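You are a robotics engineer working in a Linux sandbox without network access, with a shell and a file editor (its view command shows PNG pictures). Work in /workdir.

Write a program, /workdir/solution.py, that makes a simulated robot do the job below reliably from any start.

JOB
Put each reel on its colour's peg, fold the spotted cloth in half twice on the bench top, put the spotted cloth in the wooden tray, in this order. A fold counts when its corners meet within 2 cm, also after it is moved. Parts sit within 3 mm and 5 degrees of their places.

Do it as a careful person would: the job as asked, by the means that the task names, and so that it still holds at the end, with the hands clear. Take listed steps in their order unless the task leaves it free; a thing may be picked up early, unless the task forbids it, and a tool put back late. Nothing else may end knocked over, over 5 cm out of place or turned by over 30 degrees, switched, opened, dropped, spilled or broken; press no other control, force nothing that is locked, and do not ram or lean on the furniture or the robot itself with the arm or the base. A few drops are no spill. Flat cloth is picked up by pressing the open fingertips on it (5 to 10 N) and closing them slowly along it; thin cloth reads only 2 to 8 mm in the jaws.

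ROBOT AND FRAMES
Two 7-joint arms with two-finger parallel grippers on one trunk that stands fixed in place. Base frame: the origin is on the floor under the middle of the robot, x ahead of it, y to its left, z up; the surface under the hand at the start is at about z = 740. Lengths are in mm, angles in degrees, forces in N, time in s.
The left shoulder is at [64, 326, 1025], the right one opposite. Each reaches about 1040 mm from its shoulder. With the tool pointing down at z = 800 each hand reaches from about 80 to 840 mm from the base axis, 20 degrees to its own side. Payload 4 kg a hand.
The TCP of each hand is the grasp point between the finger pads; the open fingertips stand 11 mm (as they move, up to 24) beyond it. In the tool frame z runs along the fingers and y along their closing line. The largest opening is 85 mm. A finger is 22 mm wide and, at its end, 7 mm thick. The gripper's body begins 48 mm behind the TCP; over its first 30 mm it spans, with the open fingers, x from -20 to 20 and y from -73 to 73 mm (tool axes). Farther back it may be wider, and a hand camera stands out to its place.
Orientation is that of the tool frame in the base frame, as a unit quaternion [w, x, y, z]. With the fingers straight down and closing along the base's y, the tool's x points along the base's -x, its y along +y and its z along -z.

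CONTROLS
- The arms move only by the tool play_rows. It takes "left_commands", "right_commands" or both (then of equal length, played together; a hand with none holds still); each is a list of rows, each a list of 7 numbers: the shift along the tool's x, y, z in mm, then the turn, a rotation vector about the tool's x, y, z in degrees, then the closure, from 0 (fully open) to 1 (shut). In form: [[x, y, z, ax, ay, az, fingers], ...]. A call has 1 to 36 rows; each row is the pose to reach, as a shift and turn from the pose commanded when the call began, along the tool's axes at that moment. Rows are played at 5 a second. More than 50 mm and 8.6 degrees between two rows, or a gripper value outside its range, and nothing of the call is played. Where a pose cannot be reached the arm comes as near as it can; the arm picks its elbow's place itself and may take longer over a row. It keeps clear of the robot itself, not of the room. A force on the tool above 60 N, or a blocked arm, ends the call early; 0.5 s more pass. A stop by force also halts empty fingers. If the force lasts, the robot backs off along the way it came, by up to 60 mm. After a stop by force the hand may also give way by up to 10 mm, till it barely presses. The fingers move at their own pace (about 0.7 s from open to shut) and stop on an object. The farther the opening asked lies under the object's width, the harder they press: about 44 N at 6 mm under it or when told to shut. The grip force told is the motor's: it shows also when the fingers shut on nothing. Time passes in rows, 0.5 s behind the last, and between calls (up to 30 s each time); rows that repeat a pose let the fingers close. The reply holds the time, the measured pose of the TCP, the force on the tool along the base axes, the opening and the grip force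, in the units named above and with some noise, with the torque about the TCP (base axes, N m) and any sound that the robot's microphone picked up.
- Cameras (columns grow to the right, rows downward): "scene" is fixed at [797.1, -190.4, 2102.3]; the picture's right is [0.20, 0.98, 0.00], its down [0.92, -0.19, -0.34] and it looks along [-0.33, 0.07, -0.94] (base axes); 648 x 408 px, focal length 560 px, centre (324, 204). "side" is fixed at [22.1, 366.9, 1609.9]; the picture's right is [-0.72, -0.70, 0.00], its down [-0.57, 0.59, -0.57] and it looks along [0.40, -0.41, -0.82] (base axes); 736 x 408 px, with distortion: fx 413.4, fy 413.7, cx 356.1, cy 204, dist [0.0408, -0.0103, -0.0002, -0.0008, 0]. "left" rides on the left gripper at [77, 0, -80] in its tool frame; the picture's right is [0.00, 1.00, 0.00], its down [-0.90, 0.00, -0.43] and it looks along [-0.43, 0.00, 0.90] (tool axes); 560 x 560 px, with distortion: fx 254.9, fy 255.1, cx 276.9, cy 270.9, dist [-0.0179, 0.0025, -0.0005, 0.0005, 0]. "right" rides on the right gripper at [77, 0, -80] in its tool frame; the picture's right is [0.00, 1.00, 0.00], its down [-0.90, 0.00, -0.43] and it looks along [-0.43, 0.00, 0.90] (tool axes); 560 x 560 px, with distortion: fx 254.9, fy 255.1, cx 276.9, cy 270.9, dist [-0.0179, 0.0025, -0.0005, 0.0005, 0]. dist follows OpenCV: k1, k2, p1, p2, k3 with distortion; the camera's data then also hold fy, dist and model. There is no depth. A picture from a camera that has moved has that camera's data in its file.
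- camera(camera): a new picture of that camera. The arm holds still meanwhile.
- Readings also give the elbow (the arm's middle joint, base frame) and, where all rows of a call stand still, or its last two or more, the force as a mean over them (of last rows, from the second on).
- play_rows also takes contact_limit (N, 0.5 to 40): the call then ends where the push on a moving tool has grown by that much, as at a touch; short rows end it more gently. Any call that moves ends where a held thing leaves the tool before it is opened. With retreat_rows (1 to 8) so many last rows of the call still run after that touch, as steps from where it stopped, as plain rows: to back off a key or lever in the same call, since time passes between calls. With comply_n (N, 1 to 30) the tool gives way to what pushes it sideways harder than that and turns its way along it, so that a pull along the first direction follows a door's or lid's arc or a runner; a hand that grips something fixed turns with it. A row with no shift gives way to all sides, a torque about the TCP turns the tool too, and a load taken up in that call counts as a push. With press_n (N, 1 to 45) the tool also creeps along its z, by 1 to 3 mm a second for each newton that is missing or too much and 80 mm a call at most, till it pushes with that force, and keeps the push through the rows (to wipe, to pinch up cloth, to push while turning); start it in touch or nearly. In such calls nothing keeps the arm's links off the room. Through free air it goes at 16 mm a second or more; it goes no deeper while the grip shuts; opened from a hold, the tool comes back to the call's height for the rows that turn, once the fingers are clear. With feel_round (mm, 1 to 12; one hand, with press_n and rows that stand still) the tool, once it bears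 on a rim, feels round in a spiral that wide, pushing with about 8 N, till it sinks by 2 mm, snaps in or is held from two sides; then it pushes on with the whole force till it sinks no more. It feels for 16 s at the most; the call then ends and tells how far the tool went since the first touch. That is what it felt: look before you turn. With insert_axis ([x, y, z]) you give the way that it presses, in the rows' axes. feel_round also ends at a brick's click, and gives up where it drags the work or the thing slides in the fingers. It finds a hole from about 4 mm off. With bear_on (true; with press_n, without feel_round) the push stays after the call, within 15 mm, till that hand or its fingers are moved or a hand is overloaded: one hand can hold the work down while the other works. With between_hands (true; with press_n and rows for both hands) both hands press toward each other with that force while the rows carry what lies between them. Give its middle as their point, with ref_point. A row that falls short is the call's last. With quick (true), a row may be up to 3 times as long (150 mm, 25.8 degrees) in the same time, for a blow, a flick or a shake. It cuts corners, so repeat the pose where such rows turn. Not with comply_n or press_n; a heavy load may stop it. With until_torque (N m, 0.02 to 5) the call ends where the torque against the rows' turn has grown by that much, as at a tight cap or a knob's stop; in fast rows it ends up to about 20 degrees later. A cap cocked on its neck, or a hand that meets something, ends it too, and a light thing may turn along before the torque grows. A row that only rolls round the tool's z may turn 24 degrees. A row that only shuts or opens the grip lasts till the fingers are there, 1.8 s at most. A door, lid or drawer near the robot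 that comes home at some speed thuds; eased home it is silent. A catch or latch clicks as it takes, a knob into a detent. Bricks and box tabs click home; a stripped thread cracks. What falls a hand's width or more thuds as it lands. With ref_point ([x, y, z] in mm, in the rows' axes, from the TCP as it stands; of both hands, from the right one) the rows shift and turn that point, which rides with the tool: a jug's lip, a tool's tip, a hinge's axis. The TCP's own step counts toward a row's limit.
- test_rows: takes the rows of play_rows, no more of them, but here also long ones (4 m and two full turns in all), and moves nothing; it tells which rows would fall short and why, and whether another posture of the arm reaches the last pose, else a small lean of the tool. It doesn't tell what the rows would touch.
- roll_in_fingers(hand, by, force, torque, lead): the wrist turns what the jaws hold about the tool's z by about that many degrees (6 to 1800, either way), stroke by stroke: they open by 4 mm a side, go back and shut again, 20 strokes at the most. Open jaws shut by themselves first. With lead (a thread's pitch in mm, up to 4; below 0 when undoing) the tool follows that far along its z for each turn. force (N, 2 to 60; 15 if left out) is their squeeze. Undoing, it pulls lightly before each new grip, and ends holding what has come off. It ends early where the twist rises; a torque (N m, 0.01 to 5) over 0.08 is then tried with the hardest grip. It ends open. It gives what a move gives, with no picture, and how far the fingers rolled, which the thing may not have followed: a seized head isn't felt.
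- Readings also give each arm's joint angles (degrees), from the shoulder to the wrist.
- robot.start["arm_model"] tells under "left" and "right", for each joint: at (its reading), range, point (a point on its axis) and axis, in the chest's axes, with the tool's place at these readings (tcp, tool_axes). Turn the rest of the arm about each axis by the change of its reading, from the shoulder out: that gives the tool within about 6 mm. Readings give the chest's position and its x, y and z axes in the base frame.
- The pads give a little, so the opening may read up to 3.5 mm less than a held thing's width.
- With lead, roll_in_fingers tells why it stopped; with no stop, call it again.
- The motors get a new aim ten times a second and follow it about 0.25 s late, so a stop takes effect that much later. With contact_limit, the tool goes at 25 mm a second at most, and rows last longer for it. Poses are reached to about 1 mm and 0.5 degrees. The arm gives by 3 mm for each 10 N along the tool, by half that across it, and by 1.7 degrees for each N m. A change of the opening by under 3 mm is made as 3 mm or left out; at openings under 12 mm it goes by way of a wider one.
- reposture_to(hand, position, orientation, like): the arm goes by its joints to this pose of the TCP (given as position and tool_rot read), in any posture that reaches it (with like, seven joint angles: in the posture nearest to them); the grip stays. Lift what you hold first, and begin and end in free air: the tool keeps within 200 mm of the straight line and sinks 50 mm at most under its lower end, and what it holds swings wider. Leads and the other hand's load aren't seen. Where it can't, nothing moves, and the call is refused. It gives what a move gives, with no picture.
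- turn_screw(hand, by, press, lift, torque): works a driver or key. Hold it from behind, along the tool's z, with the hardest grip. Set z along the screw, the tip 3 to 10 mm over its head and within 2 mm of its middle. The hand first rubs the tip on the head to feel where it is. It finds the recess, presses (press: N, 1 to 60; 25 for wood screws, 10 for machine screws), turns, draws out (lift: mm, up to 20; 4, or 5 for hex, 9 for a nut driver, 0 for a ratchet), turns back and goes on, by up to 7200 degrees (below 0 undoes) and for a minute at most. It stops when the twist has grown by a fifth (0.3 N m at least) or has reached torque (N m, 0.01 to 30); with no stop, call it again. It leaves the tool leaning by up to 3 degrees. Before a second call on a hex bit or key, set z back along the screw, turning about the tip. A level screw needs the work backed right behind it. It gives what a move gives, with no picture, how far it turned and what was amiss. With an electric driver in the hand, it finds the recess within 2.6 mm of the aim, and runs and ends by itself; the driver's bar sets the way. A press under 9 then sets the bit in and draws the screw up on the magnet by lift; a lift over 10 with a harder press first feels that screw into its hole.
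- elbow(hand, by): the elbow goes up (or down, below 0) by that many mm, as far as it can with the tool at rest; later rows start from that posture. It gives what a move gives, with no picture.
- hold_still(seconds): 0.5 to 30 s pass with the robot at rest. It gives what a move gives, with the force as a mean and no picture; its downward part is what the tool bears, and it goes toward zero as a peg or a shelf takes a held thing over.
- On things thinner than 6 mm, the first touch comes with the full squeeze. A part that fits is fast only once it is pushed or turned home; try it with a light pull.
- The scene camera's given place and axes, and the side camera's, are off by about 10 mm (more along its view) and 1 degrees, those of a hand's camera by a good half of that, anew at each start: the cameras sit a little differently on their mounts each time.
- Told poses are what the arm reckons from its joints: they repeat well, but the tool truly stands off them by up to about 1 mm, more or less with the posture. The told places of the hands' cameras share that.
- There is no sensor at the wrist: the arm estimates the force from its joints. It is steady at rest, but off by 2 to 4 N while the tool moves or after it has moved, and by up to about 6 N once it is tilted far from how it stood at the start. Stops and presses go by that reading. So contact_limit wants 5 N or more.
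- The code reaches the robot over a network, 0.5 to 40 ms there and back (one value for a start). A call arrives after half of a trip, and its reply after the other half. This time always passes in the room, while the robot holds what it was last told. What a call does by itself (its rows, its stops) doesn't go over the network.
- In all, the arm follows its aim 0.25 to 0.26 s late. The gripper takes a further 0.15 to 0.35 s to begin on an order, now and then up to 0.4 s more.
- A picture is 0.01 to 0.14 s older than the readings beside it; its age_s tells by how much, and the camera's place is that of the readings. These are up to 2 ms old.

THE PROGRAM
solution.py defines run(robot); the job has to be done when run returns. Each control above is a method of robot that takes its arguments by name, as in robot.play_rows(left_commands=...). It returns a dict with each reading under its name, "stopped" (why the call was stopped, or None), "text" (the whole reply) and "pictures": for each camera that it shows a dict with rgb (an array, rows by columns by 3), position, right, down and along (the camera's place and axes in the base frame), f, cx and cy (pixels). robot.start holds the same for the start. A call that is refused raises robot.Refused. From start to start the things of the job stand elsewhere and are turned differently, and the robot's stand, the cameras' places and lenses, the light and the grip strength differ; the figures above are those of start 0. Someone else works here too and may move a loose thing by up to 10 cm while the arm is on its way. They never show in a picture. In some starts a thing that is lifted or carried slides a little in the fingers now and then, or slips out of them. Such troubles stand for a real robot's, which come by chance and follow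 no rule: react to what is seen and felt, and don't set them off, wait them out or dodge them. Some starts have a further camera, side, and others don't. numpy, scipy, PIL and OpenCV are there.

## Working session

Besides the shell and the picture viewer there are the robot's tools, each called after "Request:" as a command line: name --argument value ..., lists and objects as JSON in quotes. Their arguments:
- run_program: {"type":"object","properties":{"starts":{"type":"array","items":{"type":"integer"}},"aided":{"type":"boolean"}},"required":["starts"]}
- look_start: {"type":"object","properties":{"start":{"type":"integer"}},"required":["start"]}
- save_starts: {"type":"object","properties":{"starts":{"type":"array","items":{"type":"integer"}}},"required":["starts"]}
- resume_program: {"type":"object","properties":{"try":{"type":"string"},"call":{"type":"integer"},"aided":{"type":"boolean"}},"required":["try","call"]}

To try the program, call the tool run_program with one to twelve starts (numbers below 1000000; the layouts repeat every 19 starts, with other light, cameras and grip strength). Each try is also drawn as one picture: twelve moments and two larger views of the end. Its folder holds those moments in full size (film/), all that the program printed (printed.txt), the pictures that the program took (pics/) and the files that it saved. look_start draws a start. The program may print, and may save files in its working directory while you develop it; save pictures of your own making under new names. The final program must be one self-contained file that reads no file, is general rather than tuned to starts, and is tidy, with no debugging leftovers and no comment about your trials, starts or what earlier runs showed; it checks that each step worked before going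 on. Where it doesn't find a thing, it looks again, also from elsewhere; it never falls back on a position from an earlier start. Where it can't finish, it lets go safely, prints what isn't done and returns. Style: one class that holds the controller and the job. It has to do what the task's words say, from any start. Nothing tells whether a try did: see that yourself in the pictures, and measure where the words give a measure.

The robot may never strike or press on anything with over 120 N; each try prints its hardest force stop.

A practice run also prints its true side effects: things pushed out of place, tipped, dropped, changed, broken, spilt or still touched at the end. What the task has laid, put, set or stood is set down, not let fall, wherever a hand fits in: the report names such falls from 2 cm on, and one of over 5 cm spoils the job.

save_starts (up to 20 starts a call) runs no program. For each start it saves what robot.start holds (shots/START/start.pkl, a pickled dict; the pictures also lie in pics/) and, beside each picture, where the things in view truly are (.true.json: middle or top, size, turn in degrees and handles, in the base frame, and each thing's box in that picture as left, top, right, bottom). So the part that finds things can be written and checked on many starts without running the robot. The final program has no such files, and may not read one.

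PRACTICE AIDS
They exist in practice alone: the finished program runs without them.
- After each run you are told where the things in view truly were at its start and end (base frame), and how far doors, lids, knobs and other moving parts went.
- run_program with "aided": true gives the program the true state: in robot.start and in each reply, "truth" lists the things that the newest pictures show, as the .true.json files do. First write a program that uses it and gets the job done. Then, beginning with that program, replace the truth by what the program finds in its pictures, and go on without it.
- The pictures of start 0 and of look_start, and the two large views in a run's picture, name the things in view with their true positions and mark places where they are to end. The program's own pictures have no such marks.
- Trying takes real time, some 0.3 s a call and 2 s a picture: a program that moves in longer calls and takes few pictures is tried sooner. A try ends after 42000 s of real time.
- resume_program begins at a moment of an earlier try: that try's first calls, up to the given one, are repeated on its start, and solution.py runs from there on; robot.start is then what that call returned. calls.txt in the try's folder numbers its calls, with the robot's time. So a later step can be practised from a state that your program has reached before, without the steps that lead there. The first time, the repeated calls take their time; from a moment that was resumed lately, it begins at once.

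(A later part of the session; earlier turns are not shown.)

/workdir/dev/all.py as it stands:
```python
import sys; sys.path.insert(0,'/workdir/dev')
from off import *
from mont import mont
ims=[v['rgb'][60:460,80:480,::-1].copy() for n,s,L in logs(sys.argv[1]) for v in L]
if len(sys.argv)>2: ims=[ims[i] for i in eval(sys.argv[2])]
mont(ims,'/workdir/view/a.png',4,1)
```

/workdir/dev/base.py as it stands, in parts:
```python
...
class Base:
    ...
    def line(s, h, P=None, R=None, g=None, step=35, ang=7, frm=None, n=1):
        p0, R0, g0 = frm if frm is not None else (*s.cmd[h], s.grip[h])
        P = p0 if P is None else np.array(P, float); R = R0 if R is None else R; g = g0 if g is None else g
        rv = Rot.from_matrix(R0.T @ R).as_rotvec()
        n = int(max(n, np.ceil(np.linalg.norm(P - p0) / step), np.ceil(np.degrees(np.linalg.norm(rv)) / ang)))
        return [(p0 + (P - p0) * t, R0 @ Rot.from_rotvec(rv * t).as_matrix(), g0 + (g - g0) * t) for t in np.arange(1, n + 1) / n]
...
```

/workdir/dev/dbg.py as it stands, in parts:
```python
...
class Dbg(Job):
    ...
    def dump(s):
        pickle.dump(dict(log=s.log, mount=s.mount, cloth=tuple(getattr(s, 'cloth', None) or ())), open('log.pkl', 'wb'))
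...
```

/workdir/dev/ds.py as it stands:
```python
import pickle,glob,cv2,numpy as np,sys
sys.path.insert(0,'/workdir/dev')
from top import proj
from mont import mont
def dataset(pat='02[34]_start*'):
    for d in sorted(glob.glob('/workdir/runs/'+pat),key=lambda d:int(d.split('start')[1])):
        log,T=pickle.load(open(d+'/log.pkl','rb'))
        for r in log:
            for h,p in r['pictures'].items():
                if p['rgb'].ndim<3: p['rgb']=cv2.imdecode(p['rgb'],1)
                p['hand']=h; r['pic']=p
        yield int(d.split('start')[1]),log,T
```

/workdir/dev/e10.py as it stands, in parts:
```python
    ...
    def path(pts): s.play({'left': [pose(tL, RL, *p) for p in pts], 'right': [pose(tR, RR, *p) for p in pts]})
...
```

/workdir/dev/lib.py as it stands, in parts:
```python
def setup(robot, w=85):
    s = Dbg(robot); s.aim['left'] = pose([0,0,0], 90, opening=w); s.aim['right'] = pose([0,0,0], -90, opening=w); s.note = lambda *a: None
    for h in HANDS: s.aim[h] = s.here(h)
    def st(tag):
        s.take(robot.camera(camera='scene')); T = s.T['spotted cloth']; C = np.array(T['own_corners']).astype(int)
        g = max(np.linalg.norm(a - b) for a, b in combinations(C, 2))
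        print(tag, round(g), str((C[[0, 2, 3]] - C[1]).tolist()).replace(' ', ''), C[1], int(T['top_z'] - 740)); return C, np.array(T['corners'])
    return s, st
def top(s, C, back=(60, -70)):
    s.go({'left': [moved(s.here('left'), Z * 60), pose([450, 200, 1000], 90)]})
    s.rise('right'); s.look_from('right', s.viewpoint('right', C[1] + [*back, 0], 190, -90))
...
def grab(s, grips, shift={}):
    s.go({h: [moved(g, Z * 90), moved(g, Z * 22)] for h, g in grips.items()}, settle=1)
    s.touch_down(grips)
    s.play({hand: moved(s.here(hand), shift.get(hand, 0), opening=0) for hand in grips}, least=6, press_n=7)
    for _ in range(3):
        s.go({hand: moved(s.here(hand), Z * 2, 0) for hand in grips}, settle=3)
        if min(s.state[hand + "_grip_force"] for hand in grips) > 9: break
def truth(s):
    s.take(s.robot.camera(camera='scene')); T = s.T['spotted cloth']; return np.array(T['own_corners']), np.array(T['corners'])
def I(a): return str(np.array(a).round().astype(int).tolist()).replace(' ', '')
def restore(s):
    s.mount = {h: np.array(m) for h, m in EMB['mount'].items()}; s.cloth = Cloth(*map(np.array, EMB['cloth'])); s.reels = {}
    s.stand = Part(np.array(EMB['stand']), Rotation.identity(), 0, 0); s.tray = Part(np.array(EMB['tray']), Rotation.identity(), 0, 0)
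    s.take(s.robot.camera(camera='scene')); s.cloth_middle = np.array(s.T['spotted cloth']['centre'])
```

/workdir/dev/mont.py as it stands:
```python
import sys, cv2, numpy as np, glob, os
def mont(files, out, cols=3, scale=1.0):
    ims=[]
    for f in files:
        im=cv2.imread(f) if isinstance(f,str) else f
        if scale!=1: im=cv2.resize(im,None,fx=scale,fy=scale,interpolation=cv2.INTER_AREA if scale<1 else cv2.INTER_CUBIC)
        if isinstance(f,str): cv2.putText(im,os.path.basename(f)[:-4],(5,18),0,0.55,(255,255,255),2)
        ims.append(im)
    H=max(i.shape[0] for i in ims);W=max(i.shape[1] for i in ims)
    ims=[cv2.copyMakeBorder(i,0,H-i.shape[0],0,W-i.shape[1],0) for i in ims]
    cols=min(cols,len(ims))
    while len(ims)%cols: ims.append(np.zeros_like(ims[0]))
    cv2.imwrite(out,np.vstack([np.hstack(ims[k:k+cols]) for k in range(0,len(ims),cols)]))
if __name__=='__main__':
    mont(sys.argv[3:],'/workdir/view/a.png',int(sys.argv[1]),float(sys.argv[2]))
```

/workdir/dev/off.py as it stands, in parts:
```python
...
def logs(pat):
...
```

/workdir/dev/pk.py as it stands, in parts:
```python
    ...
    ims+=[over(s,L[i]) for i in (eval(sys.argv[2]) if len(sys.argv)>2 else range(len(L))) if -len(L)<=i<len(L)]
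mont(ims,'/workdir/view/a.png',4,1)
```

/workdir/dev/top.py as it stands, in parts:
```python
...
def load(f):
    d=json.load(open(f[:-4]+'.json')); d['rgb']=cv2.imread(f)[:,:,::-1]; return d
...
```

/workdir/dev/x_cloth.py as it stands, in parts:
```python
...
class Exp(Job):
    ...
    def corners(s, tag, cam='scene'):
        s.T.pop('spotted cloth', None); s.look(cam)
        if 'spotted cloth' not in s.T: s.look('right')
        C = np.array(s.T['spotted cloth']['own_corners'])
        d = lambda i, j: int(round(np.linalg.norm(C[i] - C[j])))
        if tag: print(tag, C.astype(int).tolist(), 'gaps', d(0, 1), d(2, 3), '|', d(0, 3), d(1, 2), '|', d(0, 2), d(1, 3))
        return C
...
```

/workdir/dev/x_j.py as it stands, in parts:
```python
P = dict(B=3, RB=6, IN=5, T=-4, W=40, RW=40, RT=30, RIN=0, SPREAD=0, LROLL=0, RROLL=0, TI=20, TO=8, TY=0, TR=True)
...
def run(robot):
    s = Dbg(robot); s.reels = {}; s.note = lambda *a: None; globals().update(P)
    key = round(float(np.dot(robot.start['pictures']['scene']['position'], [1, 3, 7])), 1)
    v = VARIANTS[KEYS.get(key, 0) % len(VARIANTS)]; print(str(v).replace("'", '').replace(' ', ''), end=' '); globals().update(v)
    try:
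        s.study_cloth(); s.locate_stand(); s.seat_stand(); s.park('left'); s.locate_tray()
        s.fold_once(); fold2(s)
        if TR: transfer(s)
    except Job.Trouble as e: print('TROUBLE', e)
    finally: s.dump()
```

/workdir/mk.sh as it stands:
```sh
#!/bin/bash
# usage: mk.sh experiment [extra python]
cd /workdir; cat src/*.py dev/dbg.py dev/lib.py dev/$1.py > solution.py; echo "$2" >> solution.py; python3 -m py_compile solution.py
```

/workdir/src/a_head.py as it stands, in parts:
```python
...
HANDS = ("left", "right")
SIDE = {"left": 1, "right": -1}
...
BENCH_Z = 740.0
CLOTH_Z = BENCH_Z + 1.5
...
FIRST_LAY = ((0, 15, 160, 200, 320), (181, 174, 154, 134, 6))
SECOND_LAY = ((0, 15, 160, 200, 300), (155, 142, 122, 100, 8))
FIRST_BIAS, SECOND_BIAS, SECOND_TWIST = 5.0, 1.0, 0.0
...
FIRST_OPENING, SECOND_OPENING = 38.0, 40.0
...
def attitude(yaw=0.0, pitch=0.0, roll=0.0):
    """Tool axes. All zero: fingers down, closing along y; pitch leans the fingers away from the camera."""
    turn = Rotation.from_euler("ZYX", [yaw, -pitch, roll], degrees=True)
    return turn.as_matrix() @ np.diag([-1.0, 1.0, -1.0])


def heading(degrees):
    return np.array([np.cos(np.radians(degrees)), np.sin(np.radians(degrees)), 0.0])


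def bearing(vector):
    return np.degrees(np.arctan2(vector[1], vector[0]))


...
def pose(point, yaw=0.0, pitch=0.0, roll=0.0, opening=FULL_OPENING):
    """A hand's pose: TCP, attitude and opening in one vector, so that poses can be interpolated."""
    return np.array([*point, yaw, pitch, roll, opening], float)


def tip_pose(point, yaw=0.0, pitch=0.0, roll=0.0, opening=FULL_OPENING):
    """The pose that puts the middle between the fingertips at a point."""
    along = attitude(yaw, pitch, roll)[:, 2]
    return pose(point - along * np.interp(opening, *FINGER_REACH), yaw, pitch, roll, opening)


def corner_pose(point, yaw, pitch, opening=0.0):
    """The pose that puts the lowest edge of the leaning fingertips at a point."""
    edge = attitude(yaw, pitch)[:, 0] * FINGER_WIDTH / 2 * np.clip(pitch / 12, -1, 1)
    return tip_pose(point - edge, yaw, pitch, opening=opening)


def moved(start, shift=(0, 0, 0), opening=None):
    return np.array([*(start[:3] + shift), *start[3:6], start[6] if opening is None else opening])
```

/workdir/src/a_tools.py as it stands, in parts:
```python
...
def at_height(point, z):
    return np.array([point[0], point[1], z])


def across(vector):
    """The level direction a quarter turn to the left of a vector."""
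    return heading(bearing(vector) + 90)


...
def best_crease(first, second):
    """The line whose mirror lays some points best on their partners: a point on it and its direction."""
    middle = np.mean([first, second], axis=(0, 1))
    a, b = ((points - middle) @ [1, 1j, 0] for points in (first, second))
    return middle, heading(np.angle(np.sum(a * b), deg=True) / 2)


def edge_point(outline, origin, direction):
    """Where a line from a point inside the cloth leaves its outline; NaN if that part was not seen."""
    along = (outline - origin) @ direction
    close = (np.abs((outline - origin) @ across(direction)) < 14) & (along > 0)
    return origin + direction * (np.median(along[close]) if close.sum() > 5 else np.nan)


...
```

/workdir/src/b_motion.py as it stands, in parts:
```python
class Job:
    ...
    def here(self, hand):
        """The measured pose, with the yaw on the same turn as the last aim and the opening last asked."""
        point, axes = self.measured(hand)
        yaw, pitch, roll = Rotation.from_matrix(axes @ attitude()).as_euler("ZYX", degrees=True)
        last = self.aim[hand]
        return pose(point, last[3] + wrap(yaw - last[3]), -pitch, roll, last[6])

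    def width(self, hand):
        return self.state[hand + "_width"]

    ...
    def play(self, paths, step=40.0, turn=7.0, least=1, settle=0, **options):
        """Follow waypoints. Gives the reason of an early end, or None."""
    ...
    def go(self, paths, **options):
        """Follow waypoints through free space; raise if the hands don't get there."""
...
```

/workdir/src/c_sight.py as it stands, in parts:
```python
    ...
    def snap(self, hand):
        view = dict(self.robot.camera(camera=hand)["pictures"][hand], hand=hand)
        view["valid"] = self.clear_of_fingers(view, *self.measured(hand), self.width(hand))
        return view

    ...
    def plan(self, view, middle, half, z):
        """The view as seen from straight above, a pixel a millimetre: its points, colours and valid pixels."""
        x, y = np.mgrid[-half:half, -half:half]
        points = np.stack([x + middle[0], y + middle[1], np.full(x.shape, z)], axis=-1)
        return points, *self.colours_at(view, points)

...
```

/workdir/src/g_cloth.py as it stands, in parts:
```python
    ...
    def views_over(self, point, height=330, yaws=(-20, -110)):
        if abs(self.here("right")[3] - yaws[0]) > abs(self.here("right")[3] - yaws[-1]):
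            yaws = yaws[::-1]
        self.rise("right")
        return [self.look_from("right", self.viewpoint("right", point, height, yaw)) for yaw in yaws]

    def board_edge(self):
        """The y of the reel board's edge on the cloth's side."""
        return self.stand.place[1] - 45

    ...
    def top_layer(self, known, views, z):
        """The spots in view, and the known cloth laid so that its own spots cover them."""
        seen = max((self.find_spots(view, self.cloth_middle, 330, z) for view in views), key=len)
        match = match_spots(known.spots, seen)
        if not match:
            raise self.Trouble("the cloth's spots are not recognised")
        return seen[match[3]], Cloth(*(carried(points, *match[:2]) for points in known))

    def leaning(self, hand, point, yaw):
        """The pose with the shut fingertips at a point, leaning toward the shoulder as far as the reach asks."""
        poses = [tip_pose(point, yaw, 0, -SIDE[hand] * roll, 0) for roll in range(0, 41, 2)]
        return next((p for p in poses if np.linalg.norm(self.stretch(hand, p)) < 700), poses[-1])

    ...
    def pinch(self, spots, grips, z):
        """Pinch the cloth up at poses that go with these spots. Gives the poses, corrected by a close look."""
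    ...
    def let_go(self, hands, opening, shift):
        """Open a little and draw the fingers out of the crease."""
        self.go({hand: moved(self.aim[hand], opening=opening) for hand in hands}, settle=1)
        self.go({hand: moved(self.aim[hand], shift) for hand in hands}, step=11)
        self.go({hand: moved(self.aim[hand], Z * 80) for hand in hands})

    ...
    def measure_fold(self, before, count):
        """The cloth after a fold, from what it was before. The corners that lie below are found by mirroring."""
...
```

View /workdir/start0/pics/000_scene.png

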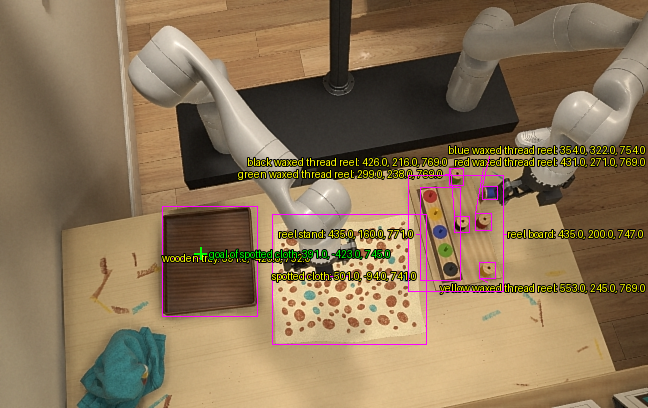

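```bash
cd /workdir && cat dev/kin.py dev/off.py | cut -c1-220; python3 - <<'EOF'
import json,glob,numpy as np
for n in range(19):
    T={t['name']:t for f in glob.glob(f'/workdir/shots/{n}/pics/*.true.json') for t in (lambda j: j if isinstance(j,list) else j.get('things',j))(json.load(open(f)))}
    b=T['bench top']; tr=T.get('wooden tray') or T.get('sewing tray'); bo=T['reel board']
    c=lambda t: np.array(t.get('centre',t.get('top')))
    print(n,c(b)[:2],b.get('size'),'board',c(bo)[:2],bo['size'],'tray',c(tr)[:2],tr.get('turn_deg',tr.get('turn')))
print(b)
EOF
```

```text
class Kin:
    def __init__(s, start, h):
        m = start['arm_model'][h]; C = np.array(start['chest axes']).T; o = np.array(start['chest position'])
        s.q0 = np.array(m['at']); s.lim = np.array(m['range'])
        s.pt = np.array(m['point']) @ C.T + o; s.ax = np.array(m['axis']) @ C.T
        s.ax /= np.linalg.norm(s.ax, axis=1)[:, None]
        s.tcp = C @ np.array(m['tcp']) + o; s.R = Rot.from_matrix(C @ np.array(m['tool_axes']).T).as_matrix()
    def fk(s, q):
        Rs = Rot.from_rotvec(s.ax * np.radians(q - s.q0)[:, None]).as_matrix()
        R = np.eye(3); t = np.zeros(3); pts = []; axs = []
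        for Ri, p, a in zip(Rs, s.pt, s.ax):
            pts.append(R @ p + t); axs.append(R @ a)
            t = t + R @ (p - Ri @ p); R = R @ Ri
        return R @ s.tcp + t, R @ s.R, np.array(pts), np.array(axs)
    def ik(s, P, R, q, like=None, it=40):
        q = np.array(q, float); lo, hi = s.lim[:, 0] + 3, s.lim[:, 1] - 3
        for k in range(it):
            p, Q, pts, axs = s.fk(q)
            e = np.r_[(P - p) / 300, Rot.from_matrix(R @ Q.T).as_rotvec()]
            J = np.vstack([np.cross(axs, p - pts).T / 300, axs.T])
            Ji = J.T @ np.linalg.inv(J @ J.T + 1e-3 * np.eye(6))
            d = Ji @ e
            if like is not None and k < it - 8: d += 0.4 * (np.eye(7) - Ji @ J) @ np.radians((like - q) * [1, 1, 1, 1, 1, 1, 0.2])
            elif np.linalg.norm(e) < 1e-3: break
            q = np.clip(q + np.degrees(d) / max(1, np.abs(d).max() / 0.5), lo, hi)
        return q, np.linalg.norm(e) < 4e-3
import sys,glob,time; sys.path.insert(0,'/workdir/dev')
from ds import *
exec(''.join(open(f).read() for f in sorted(glob.glob('/workdir/src/*.py'))))
np.set_printoptions(precision=1, suppress=True, linewidth=170)
def job():
    s=Job.__new__(Job); s.mount={h:np.zeros(6) for h in HANDS}; return s
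def view_of(r):
    v=dict(r['pic']); h=v['hand']; w,x,y,z=r['state'][h+'_tool_rot']
    v['tcp']=np.array(r['state'][h+'_position']); v['tool']=Rotation.from_quat([x,y,z,w]).as_matrix()
    v['valid']=job().clear_of_fingers(v,v['tcp'],v['tool'],r['state'][h+'_width']); return v
def logs(pat):
    for d in sorted(glob.glob('/workdir/runs/'+pat),key=lambda d:(d.split('/')[-1][:3],int(d.split('start')[1]))):
        try: L=pickle.load(open(d+'/log.pkl','rb'))
        except FileNotFoundError: continue
        s=job(); s.mount=L['mount']
        if L['cloth']: s.cloth=Cloth(*L['cloth']); s.cloth_middle=s.cloth.corners.mean(0)
        for v in L['log']:
            v['rgb']=cv2.imdecode(v['rgb'],1); v['valid']=s.clear_of_fingers(v,*v['tcp'],v['width'])
        yield int(d.split('start')[1]),s,L['log']
def draw(s,v,P,im=None,col=(255,0,0),r=1):
    im=v['rgb'][:,:,::-1].copy() if im is None else im
    for p in s.project(v,np.atleast_2d(P)): cv2.circle(im,tuple(p.round().astype(int).tolist()),r,col,-1)
    return im
0 [ 635. -155.] [1260.0, 790.0] board [435. 200.] [170.0, 280.0, 14.0] tray [ 391. -423.] None
1 [ 685. -305.] [1260.0, 790.0] board [485.  50.] [170.0, 280.0, 14.0] tray [ 491. -572.] None
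2 [ 685. -255.] [1260.0, 790.0] board [485. 100.] [170.0, 280.0, 14.0] tray [ 494. -509.] None
3 [ 585. -255.] [1260.0, 790.0] board [385. 100.] [170.0, 280.0, 14.0] tray [ 384. -513.] None
4 [ 585. -255.] [1260.0, 790.0] board [385. 100.] [170.0, 280.0, 14.0] tray [ 351. -516.] None
5 [ 585. -255.] [1260.0, 790.0] board [385. 100.] [170.0, 280.0, 14.0] tray [ 329. -539.] None
6 [ 635. -255.] [1260.0, 790.0] board [435. 100.] [170.0, 280.0, 14.0] tray [ 445. -515.] None
7 [ 635. -205.] [1260.0, 790.0] board [435. 150.] [170.0, 280.0, 14.0] tray [ 470. -455.] None
8 [ 635. -155.] [1260.0, 790.0] board [435. 200.] [170.0, 280.0, 14.0] tray [ 436. -404.] None
9 [ 685. -155.] [1260.0, 790.0] board [485. 200.] [170.0, 280.0, 14.0] tray [ 520. -401.] None
10 [ 585. -205.] [1260.0, 790.0] board [385. 150.] [170.0, 280.0, 14.0] tray [ 332. -463.] None
11 [ 635. -205.] [1260.0, 790.0] board [435. 150.] [170.0, 280.0, 14.0] tray [ 405. -511.] None
12 [ 585. -205.] [1260.0, 790.0] board [385. 150.] [170.0, 280.0, 14.0] tray [ 357. -503.] None
13 [ 685. -305.] [1260.0, 790.0] board [485.  50.] [170.0, 280.0, 14.0] tray [ 441. -555.] None
14 [ 685. -255.] [1260.0, 790.0] board [485. 100.] [170.0, 280.0, 14.0] tray [ 494. -515.] None
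15 [ 735. -155.] [1260.0, 790.0] board [535. 200.] [170.0, 280.0, 14.0] tray [ 511. -425.] None
16 [ 635. -205.] [1260.0, 790.0] board [435. 150.] [170.0, 280.0, 14.0] tray [ 408. -497.] None
17 [ 735. -255.] [1260.0, 790.0] board [535. 100.] [170.0, 280.0, 14.0] tray [ 507. -560.] None
18 [ 735. -305.] [1260.0, 790.0] board [535.  50.] [170.0, 280.0, 14.0] tray [ 497. -576.] None
{'name': 'bench top', 'top': [735.0, -305.0, 740.0], 'size': [1260.0, 790.0], 'yaw': -90.0}
```

```bash
cd /workdir && python3 - <<'EOF'
import pickle,numpy as np,cv2
st=pickle.load(open('shots/3/start.pkl','rb'))
print(st['pictures'].keys())
v=st['pictures']['scene']; A=np.array([v['right'],v['down'],v['along']])
x,y=np.mgrid[-250:500,-600:600]; P=np.stack([x,y,np.full(x.shape,740)],-1)-v['position']; q=P@A.T
u=(v['cx']+v['f']*q[...,0]/q[...,2]).astype(np.float32); w=(v['cy']+v['f']*q[...,1]/q[...,2]).astype(np.float32)
im=cv2.remap(v['rgb'][:,:,::-1].copy(),u,w,cv2.INTER_CUBIC)
for xx in range(-200,500,100): cv2.line(im,(0,xx+250),(30,xx+250),(0,255,0)); cv2.putText(im,str(xx),(32,xx+255),0,.5,(0,255,0)); cv2.line(im,(500,xx+250),(520,xx+250),(0,255,0))
cv2.imwrite('view/a.png',im)
print({k:(np.round(x,1).tolist()) for k,x in st['arm_model']['left'].items() if k in('range',)})
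EOF
```

```text
dict_keys(['scene', 'right', 'left', 'side'])
{'range': [[-175.0, 175.0], [-126.0, 126.0], [-175.0, 175.0], [2.0, 145.0], [-175.0, 175.0], [-117.0, 117.0], [-175.0, 175.0]]}
```

View /workdir/view/a.png

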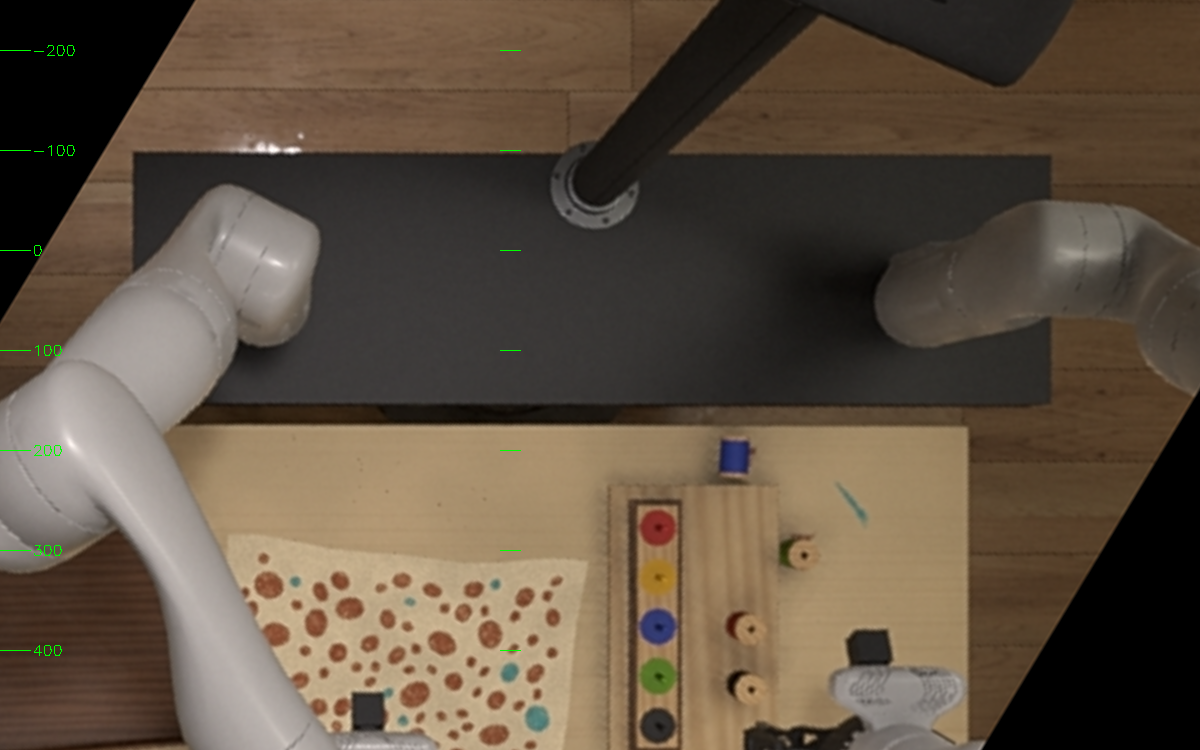

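```bash
cd /workdir && cat > dev/x_k.py <<'EOF'
P = dict(B=3, RB=2, IN=5, T=-4, W=40, RT=32, TI=22, TO=6, SPREAD=0, RY=-180)
def run(robot):
    s, st = setup(robot); restore(s); globals().update(P)
    try:
        strip = s.strip = s.measure_fold(s.cloth, 1); C, _ = truth(s)
        middle, left = best_crease(C[[0, 1]], C[[3, 2]]); left = left * np.sign(left[1]); ahead = -across(left); yaw = bearing(left)
        middle = at_height(middle - 90 * left, 740)
        a = edge_point(strip.outline, middle + B * ahead, left) - IN * left; b = edge_point(strip.outline, middle + RB * ahead, -left) + TI * left
        def L(p, yaw, w=0): return tip_pose(p + heading(yaw) * 11, yaw, -T, 0, w)
        def R(p, yaw, w=0, t=RT): return tip_pose(p, yaw - 90 + RY, 0, t * (1 if RY == 0 else -1), w)
        grab(s, {'right': R(b - left * (TI + TO) / 2, yaw, TI + TO, 0)}, {'right': left * (TI + TO) / 2}); print(s.width('right'), attitude(*R(b, yaw)[3:6])[:, 2])
        s.go({'right': [R(b + Z * 6, yaw, 0, t) for t in (10, 20, RT)]})
        grab(s, {'left': L(a, yaw, W)}); st(f"pinched {s.width('left')} {s.width('right')}"); s.snap('left')
        middle, half = (a + b) / 2, np.linalg.norm(a - b) / 2 + SPREAD
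        def follow(way, **k): s.go({'left': [L(p + half * heading(y), y) for p, y in way], 'right': [R(p - half * heading(y), y) for p, y in way]}, **k)
        start = np.array([620, -25 - half, 740.]); topz = SECOND_LAY[1][0]
        follow([(middle + Z * topz, bearing(a - b))], step=15, settle=3); st(f"hang {s.width('left')}"); s.snap('left')
        follow([(start + Z * (topz + 3), 90)], step=25, settle=3)
        follow([(start - X * d + Z * np.interp(d, *SECOND_LAY), 90) for d in np.linspace(15, SECOND_LAY[0][-1], 20)], step=30); st('laid'); s.snap('left')
        s.let_go(HANDS, 22, Z * 37 - X * 25); C, _ = st('end'); top(s, C, (-70, -70))
    finally: s.dump()
EOF
./mk.sh x_k "$(cat dev/emb3.py)"
```

```text
(no output)
```

Request:
resume_program --try "039_start3" --call 68 --aided true

```text
start 3: the program ran to its end; ended at 174 s after 34 calls; force stops 0; side effects: none; picture: runs/058_start3/film.png
truly, at the start (base frame, mm): red waxed thread reel middle [385.0, 145.0, 769.0], turned -90.0 degrees; yellow waxed thread reel middle [543.0, 57.0, 760.0], turned -76.0 degrees; blue waxed thread reel middle [217.0, 138.0, 754.0], turned -93.0 degrees; green waxed thread reel middle [313.0, 200.0, 760.0], turned -44.0 degrees; black waxed thread reel middle [444.0, 145.0, 769.0], turned -90.0 degrees; spotted cloth middle [462.0, -204.0, 741.0], its own corners [[321.0, -5.0, 741.0], [295.0, -366.0, 741.0], [594.0, -396.0, 741.0], [620.0, -35.0, 742.0]], 100% lying open; bench top top [585.0, -255.0, 740.0], turned -90.0 degrees; sewing tray top [384.0, -513.0, 745.0], turned -85.0 degrees; reel stand middle [385.0, 60.0, 771.0], turned -90.0 degrees; reel board middle [385.0, 100.0, 747.0], turned -90.0 degrees; wooden tray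 middle [384.0, -513.0, 752.0], turned -85.0 degrees
truly, at the end (base frame, mm): red waxed thread reel middle [385.0, 145.0, 769.0], turned -90.0 degrees; yellow waxed thread reel middle [543.0, 57.0, 760.0], turned -76.0 degrees; blue waxed thread reel middle [217.0, 138.0, 754.0], turned -93.0 degrees; green waxed thread reel middle [313.0, 200.0, 760.0], turned -44.0 degrees; black waxed thread reel middle [444.0, 145.0, 769.0], turned -90.0 degrees; spotted cloth middle [369.0, -115.0, 746.0], its own corners [[447.0, -62.0, 741.0], [443.0, -59.0, 742.0], [453.0, -15.0, 741.0], [446.0, -24.0, 743.0]], 29% lying open; bench top top [585.0, -255.0, 740.0], turned -90.0 degrees; sewing tray top [384.0, -513.0, 745.0], turned -85.0 degrees; reel stand middle [385.0, 60.0, 771.0], turned -90.0 degrees; reel board middle [385.0, 100.0, 747.0], turned -90.0 degrees; wooden tray middle [384.0, -513.0, 752.0], turned -85.0 degrees
8.1 [ 0.   0.5 -0.8]
pinched 1.9 1.9 268 [[-7,5,2],[261,1,0],[253,-1,3]] [ 286 -157  741] 28
hang 1.9 72 [[-10,-8,-5],[56,17,7],[49,3,18]] [ 394 -180  755] 168
laid 48 [[4,-4,-1],[9,44,-1],[2,35,1]] [443 -56 742] 25
end 47 [[4,-3,-1],[10,44,-1],[3,35,1]] [443 -59 742] 29
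```

```bash
cd /workdir && python3 - <<'EOF'
import sys; sys.path.insert(0,'/workdir/dev')
from off import *
from mont import mont
ims=[]
for n,s,L in logs('057_start[0356]'):
    k=[i for i,v in enumerate(L) if v['hand']=='right' and 'spotted cloth' in v['truth'] and np.linalg.norm(np.diff(np.array(v['truth']['spotted cloth']['own_corners'])[:2],axis=0))<30]
    v=L[k[0]]; C=np.array(v['truth']['spotted cloth']['own_corners']); m=np.array(v['truth']['spotted cloth']['centre'])
    P,rgb,valid=s.plan(v,m,170,743); im=cv2.resize(((rgb-60)*1.7).clip(0,255).astype(np.uint8)[:,60:290,::-1],None,fx=2,fy=2,interpolation=cv2.INTER_CUBIC); ims.append(im)
    print(n,v['truth']['spotted cloth']['top_z'])
cv2.imwrite('view/a.png',np.hstack(ims))
EOF
```

```text
0 753.0
3 753.0
5 753.0
6 753.0
```

View /workdir/view/a.png

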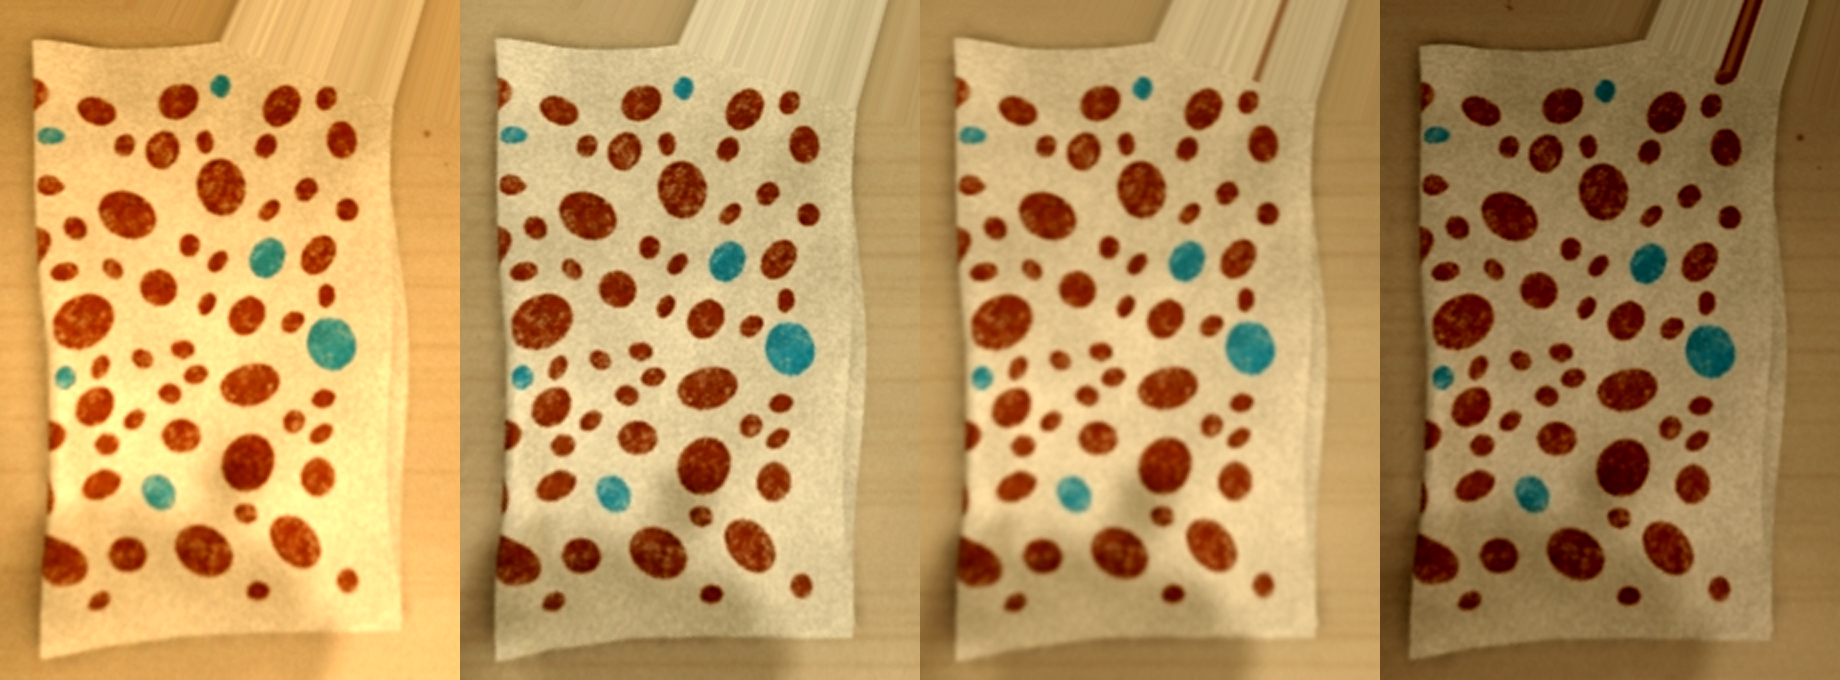

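```bash
cd /workdir && cat > dev/x_l.py <<'EOF'
P = dict(TL=57, TR=62, IN=3, T=35, W=40, RT=15, RIN=-3, OVER=35, PRESS=5)
def run(robot):
    s, st = setup(robot); restore(s); globals().update(P)
    try:
        strip = s.strip = s.measure_fold(s.cloth, 1); C, _ = truth(s)
        middle, left = best_crease(C[[0, 1]], C[[3, 2]]); left = left * np.sign(left[1]); ahead = -across(left); yaw = bearing(left)
        far = at_height(C[[2, 3]].mean(0), 740); middle = far - 90 * left
        a = edge_point(strip.outline, middle - TL * ahead, left) - IN * left; b = edge_point(strip.outline, middle - (TR - 12) * ahead, -left) + RIN * left
        def L(p, yaw, w=0): return corner_pose(p, yaw, -T, w)
        def R(p, yaw, w=0): return corner_pose(p, yaw - 180, -RT, w)
        grips = {'left': L(a, yaw, W), 'right': R(b, yaw, W)}
        s.go({'right': moved(grips['right'], Z * 100)})
        grab(s, grips); st(f"pinched {s.width('left')} {s.width('right')}"); s.snap('left')
        corner = (far - a) @ np.array([ahead, left]).T - [W / 2, 0]; span = (b - a) @ np.array([ahead, left]).T
        def both(p, y, w=0): return {'left': L(p, y, w), 'right': R(p + span[0] * heading(y - 90) + span[1] * heading(y), y, w)}
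        def follow(way, **k): s.go({h: [both(*p)[h] for p in way] for h in HANDS}, **k)
        S = 300 - TL - 20; start = np.array([610, -40, 740.])
        follow([(a + Z * 60 - X * 20, yaw), (a + Z * (S + 15) - X * 60, yaw), (start + Z * (S + 15), 90)], step=20, settle=3); st('hang'); s.snap('left')
        follow([(start - X * d + Z * z, 90) for d, z in ((15, S + 5), (120, S - 22), (190, S - 75), (250, S - 130))], step=25, settle=2); C, _ = st('drag'); print(I(C), I(s.here('left'))); s.snap('left')
        goal = at_height(C[[0, 1]].mean(0), 740) - corner[0] * X - corner[1] * Y; print(I(goal), corner)
        follow([(goal + X * d + Z * z, 90) for d, z in ((-80, 95), (-20, 75), (OVER, 50))], step=20, settle=2); C, _ = st('over'); s.snap('left')
        follow([(goal + X * d + Z * z, 90) for d, z in ((OVER * .8, 42), (OVER * .45, 30), (OVER * .15, 16), (0, 8))], step=8, settle=2); C, _ = st('down'); s.snap('left')
        s.play({h: s.here(h) for h in HANDS}, least=5, press_n=PRESS)
        s.play({h: moved(s.here(h), -X * W / 2, W) for h in HANDS}, least=6, press_n=PRESS); st('open'); s.snap('left')
        s.go({h: moved(s.here(h), Z * 80) for h in HANDS}, step=12); C, _ = st('end'); s.snap('left'); top(s, C, (-70, -70))
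    finally: s.dump()
EOF
./mk.sh x_l "$(cat dev/emb3.py)"
```

```text
(no output)
```

Request:
resume_program --try "039_start3" --call 68 --aided true

```text
start 3: the program ran to its end; ended at 171 s after 38 calls; force stops 0; side effects: none; picture: runs/059_start3/film.png
truly, at the start (base frame, mm): red waxed thread reel middle [385.0, 145.0, 769.0], turned -90.0 degrees; yellow waxed thread reel middle [543.0, 57.0, 760.0], turned -76.0 degrees; blue waxed thread reel middle [217.0, 138.0, 754.0], turned -93.0 degrees; green waxed thread reel middle [313.0, 200.0, 760.0], turned -44.0 degrees; black waxed thread reel middle [444.0, 145.0, 769.0], turned -90.0 degrees; spotted cloth middle [462.0, -204.0, 741.0], its own corners [[321.0, -5.0, 741.0], [295.0, -366.0, 741.0], [594.0, -396.0, 741.0], [620.0, -35.0, 742.0]], 100% lying open; bench top top [585.0, -255.0, 740.0], turned -90.0 degrees; sewing tray top [384.0, -513.0, 745.0], turned -85.0 degrees; reel stand middle [385.0, 60.0, 771.0], turned -90.0 degrees; reel board middle [385.0, 100.0, 747.0], turned -90.0 degrees; wooden tray middle [384.0, -513.0, 752.0], turned -85.0 degrees
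truly, at the end (base frame, mm): red waxed thread reel middle [385.0, 145.0, 769.0], turned -90.0 degrees; yellow waxed thread reel middle [543.0, 57.0, 760.0], turned -76.0 degrees; blue waxed thread reel middle [217.0, 138.0, 754.0], turned -93.0 degrees; green waxed thread reel middle [313.0, 200.0, 760.0], turned -44.0 degrees; black waxed thread reel middle [444.0, 145.0, 769.0], turned -90.0 degrees; spotted cloth middle [486.0, -115.0, 747.0], its own corners [[531.0, -24.0, 741.0], [534.0, -35.0, 743.0], [534.0, -32.0, 744.0], [536.0, -38.0, 746.0]], 21% lying open; bench top top [585.0, -255.0, 740.0], turned -90.0 degrees; sewing tray top [384.0, -513.0, 745.0], turned -85.0 degrees; reel stand middle [385.0, 60.0, 771.0], turned -90.0 degrees; reel board middle [385.0, 100.0, 747.0], turned -90.0 degrees; wooden tray middle [384.0, -513.0, 752.0], turned -85.0 degrees
pinched 1.5 3.3 270 [[-7,7,2],[263,8,0],[255,7,2]] [ 282 -175  741] 26
hang 203 [[-6,3,-2],[8,-4,184],[35,-8,197]] [604 -36 748] 252
drag 169 [[-3,10,-2],[-162,-7,49],[-140,-13,62]] [532 -33 743] 111
[[529,-23,741],[532,-33,743],[370,-40,792],[392,-46,805]] [360,-35,859,90,-35,0,0]
[493,-31,740] [37.   3.3]
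over 36 [[-3,11,-2],[-9,3,5],[24,-1,19]] [534 -34 743] 67
down 18 [[-3,10,-2],[-5,4,1],[5,-6,2]] [538 -35 743] 31
open 16 [[-3,10,-1],[1,3,2],[3,-4,3]] [534 -35 742] 31
end 16 [[-3,11,-2],[0,3,1],[2,-3,3]] [534 -35 743] 31
```

```bash
cd /workdir && python3 dev/all.py '059*' 'range(2,10)'
```

```text
(no output)
```

View /workdir/view/a.png

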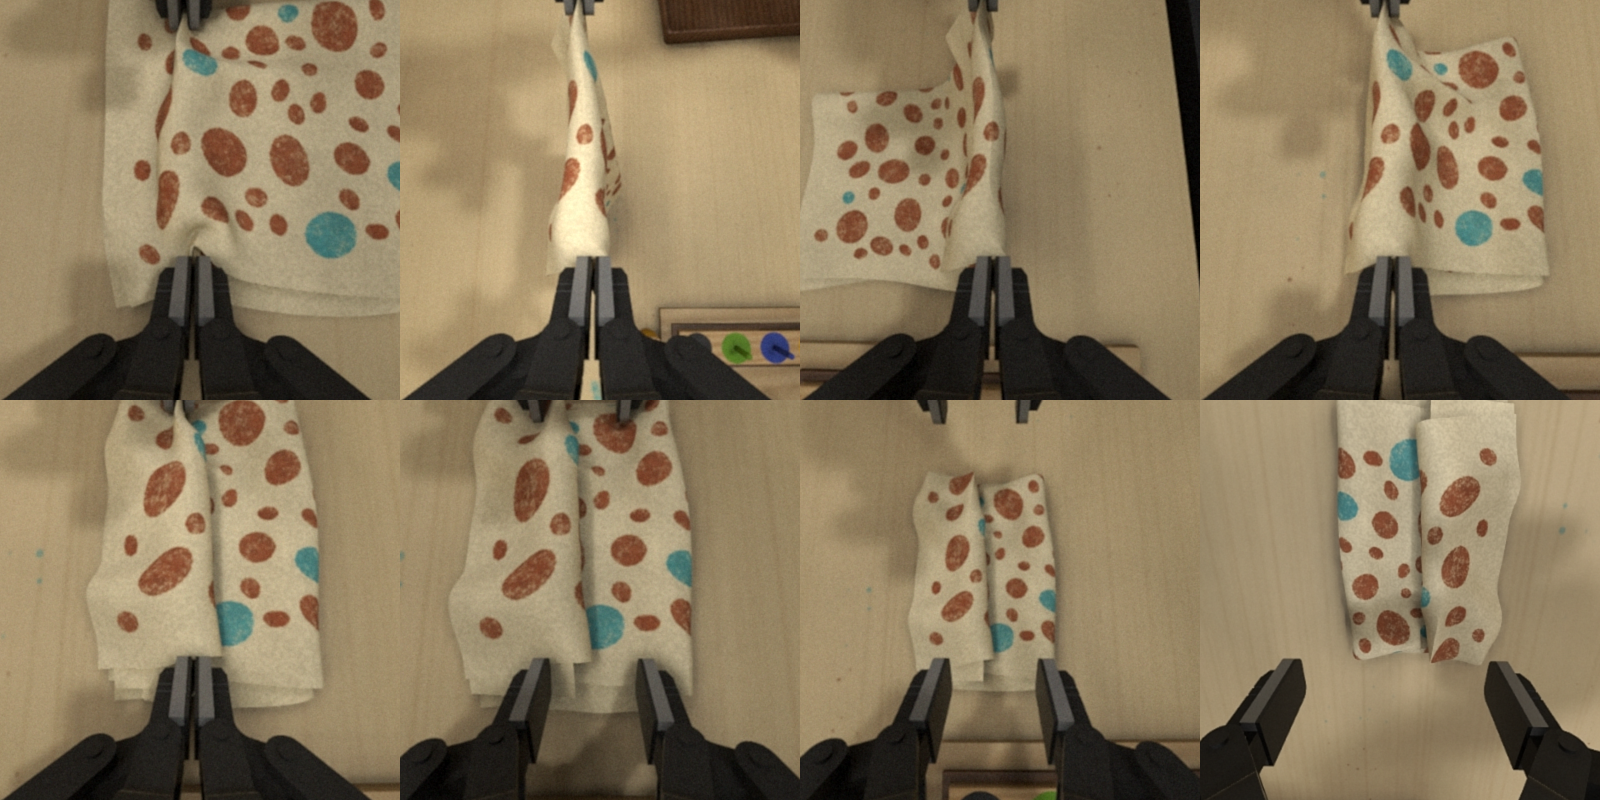

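```bash
cd /workdir && tail -1 runs/059*/calls.txt && cat > dev/x_m.py <<'EOF'
P = dict(T=28, F=5, W=85)
def run(robot):
    s, st = setup(robot); restore(s); globals().update(P)
    try:
        C, B = st('start'); hem = C[1:, 0].mean(); y = C[1][1] - 78
        R = corner_pose(np.array([hem - 16, y, 746]), -180, T, W); L = corner_pose(np.array([hem - 80, y, 746]), 0, T, W)
        s.go({'right': moved(R, Z * 120 + X * 0)}); s.go({'right': moved(R, Z * 30)})
        s.go({'left': moved(L, Z * 140 - X * 90)}); s.go({'left': moved(L, Z * 30)})
        s.go({'left': moved(L, Z * 6), 'right': moved(R, Z * 6)}, step=8)
        print(s.play({'right': s.here('right')}, least=8, press_n=9, bear_on=True), s.here('right')[2] - R[2])
        print(s.play({'left': s.here('left')}, least=8, press_n=F), s.here('left')[2] - L[2]); st('pressed'); s.snap('left')
        for k in range(3):
            print(s.play({'left': moved(s.here('left'), -X * 25)}, least=6, press_n=F), s.state['left_force'], s.state['right_force']); st('drag'); s.snap('left')
        s.go({'left': moved(s.here('left'), Z * 60)}, step=12); s.snap('left'); s.go({'right': moved(s.here('right'), Z * 80)}, step=12); C, _ = st('end'); top(s, C, (-70, -70))
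    finally: s.dump()
EOF
./mk.sh x_m "$(cat dev/emb3.py)"
```

```text
106 170.7 s camera
```

Request:
resume_program --try "059_start3" --call 106 --aided true

```text
start 3: the program ran to its end; ended at 207 s after 30 calls; force stops 0; side effects: none; picture: runs/060_start3/film.png
truly, at the start (base frame, mm): red waxed thread reel middle [385.0, 145.0, 769.0], turned -90.0 degrees; yellow waxed thread reel middle [543.0, 57.0, 760.0], turned -76.0 degrees; blue waxed thread reel middle [217.0, 138.0, 754.0], turned -93.0 degrees; green waxed thread reel middle [313.0, 200.0, 760.0], turned -44.0 degrees; black waxed thread reel middle [444.0, 145.0, 769.0], turned -90.0 degrees; spotted cloth middle [462.0, -204.0, 741.0], its own corners [[321.0, -5.0, 741.0], [295.0, -366.0, 741.0], [594.0, -396.0, 741.0], [620.0, -35.0, 742.0]], 100% lying open; bench top top [585.0, -255.0, 740.0], turned -90.0 degrees; sewing tray top [384.0, -513.0, 745.0], turned -85.0 degrees; reel stand middle [385.0, 60.0, 771.0], turned -90.0 degrees; reel board middle [385.0, 100.0, 747.0], turned -90.0 degrees; wooden tray middle [384.0, -513.0, 752.0], turned -85.0 degrees
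truly, at the end (base frame, mm): red waxed thread reel middle [385.0, 145.0, 769.0], turned -90.0 degrees; yellow waxed thread reel middle [543.0, 57.0, 760.0], turned -76.0 degrees; blue waxed thread reel middle [217.0, 138.0, 754.0], turned -93.0 degrees; green waxed thread reel middle [313.0, 200.0, 760.0], turned -44.0 degrees; black waxed thread reel middle [444.0, 145.0, 769.0], turned -90.0 degrees; spotted cloth middle [448.0, -115.0, 746.0], its own corners [[500.0, -31.0, 741.0], [501.0, -41.0, 742.0], [524.0, -34.0, 741.0], [529.0, -36.0, 744.0]], 29% lying open; bench top top [585.0, -255.0, 740.0], turned -90.0 degrees; sewing tray top [384.0, -513.0, 745.0], turned -85.0 degrees; reel stand middle [385.0, 60.0, 771.0], turned -90.0 degrees; reel board middle [385.0, 100.0, 747.0], turned -90.0 degrees; wooden tray middle [384.0, -513.0, 752.0], turned -85.0 degrees
start 16 [[-3,11,-2],[0,3,1],[2,-3,3]] [534 -35 743] 31
None -1.97661071209302
None -2.8766107120929973
pressed 15 [[-3,10,-3],[0,3,2],[0,-2,5]] [532 -34 744] 27
None [8.2, 0.7, 9.6] [1.0, -0.4, 9.5]
drag 16 [[-3,10,-2],[4,3,2],[5,-2,6]] [524 -33 743] 28
None [5.6, 1.4, 12.4] [0.9, 0.5, 8.0]
drag 17 [[-2,10,-2],[6,3,2],[8,-2,4]] [520 -33 743] 32
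None [4.6, 3.5, 13.7] [-1.6, -0.6, 10.4]
drag 29 [[-1,10,-2],[21,4,-1],[26,1,2]] [503 -40 743] 29
end 30 [[-1,10,-1],[23,7,-1],[28,5,2]] [501 -41 742] 27
```

```bash
cd /workdir && python3 dev/all.py '060*' '(0,1,3,5)'
```

```text
(no output)
```

View /workdir/view/a.png

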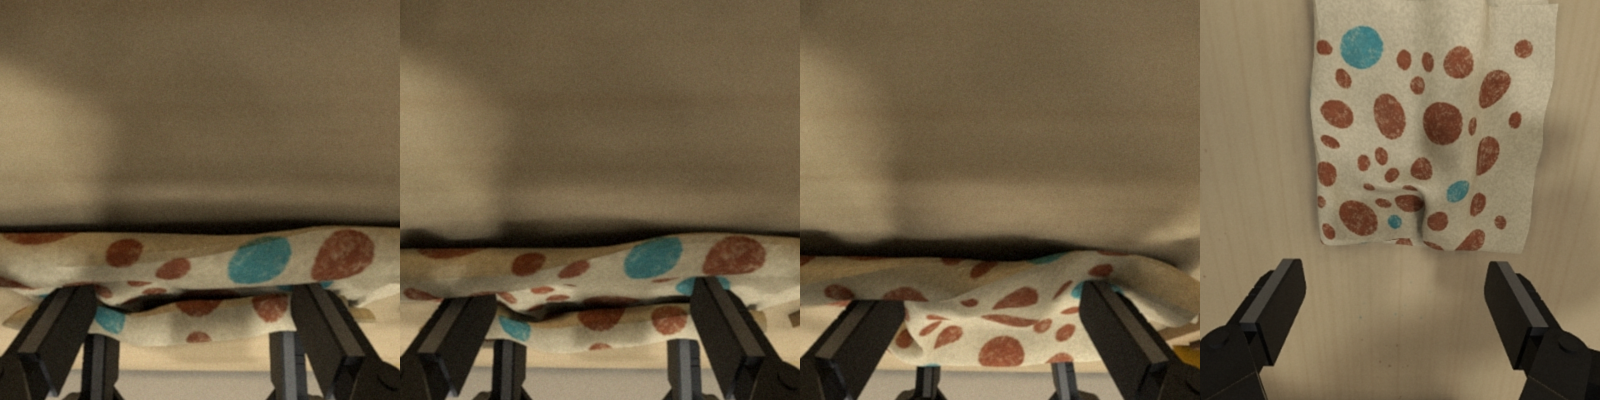

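```bash
cd /workdir && cat > dev/x_n.py <<'EOF'
def fold_left(self):
    _, cloth = self.top_layer(self.cloth, self.views_over(self.cloth_middle), CLOTH_Z)
    middle, ahead = best_crease(cloth.corners[[0, 3]], cloth.corners[[1, 2]])
    middle = at_height(middle - FIRST_BIAS * across(ahead), BENCH_Z)
    ends = [edge_point(cloth.outline, middle, way) - inset * way for way, inset in ((-ahead, 12), (ahead, 12))]
    grips = {hand: tip_pose(end, bearing(ahead), opening=FIRST_OPENING) for hand, end in zip(HANDS, ends)}
    grips = self.pinch(cloth.spots, grips, CLOTH_Z)
    near, far = (at_height(grips[hand], BENCH_Z) for hand in HANDS)
    middle, half, yaw = (near + far) / 2, np.linalg.norm(far - near) / 2, bearing(far - near)
    start = np.array([max(self.stand.place[0] - 25, 490), self.board_edge() - 360, BENCH_Z])
    def follow(way, **options):
        self.go({hand: [self.leaning(hand, point - SIDE[hand] * half * heading(yaw), yaw) for point, yaw in way] for hand in HANDS}, **options)
    top = FIRST_LAY[1][0]
    follow([(middle + Z * z, yaw) for z in (40, top)], step=18)
    follow([(middle + (start - middle) * t + Z * (top + 12 * min(1, 3 * t)), yaw * (1 - t)) for t in np.linspace(0.2, 1, 5)], step=25, settle=3)
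    follow([(start + Y * d + Z * np.interp(d, *FIRST_LAY), 0) for d in np.linspace(0, FIRST_LAY[0][-1], 22)], step=30)
    self.let_go(['right'], 16, Z * 32 + Y * 15)
    return start + Y * 320 - X * half
def run(robot):
    s, st = setup(robot); restore(s)
    try:
        A = fold_left(s); C, B = truth(s); print(I(A), I(C))
        s.go({'right': [pose([560, -250, 950], -60), pose([430, -330, 950], -150), tip_pose(A + [-70, -150, 110], -180 + 15, -45)]}, settle=2); s.snap('right')
        for h, dy in ((70, 10), (110, 35), (145, 70), (175, 120), (200, 150)):
            s.go({'left': tip_pose(A + [h * .15, -dy, h], 0, 0, 0, 0)}, step=15, settle=3); C, B = truth(s); print(h, I(C - A)); s.snap('right')
    finally: s.dump()
EOF
./mk.sh x_n "$(cat dev/emb3.py)"
```

```text
(no output)
```

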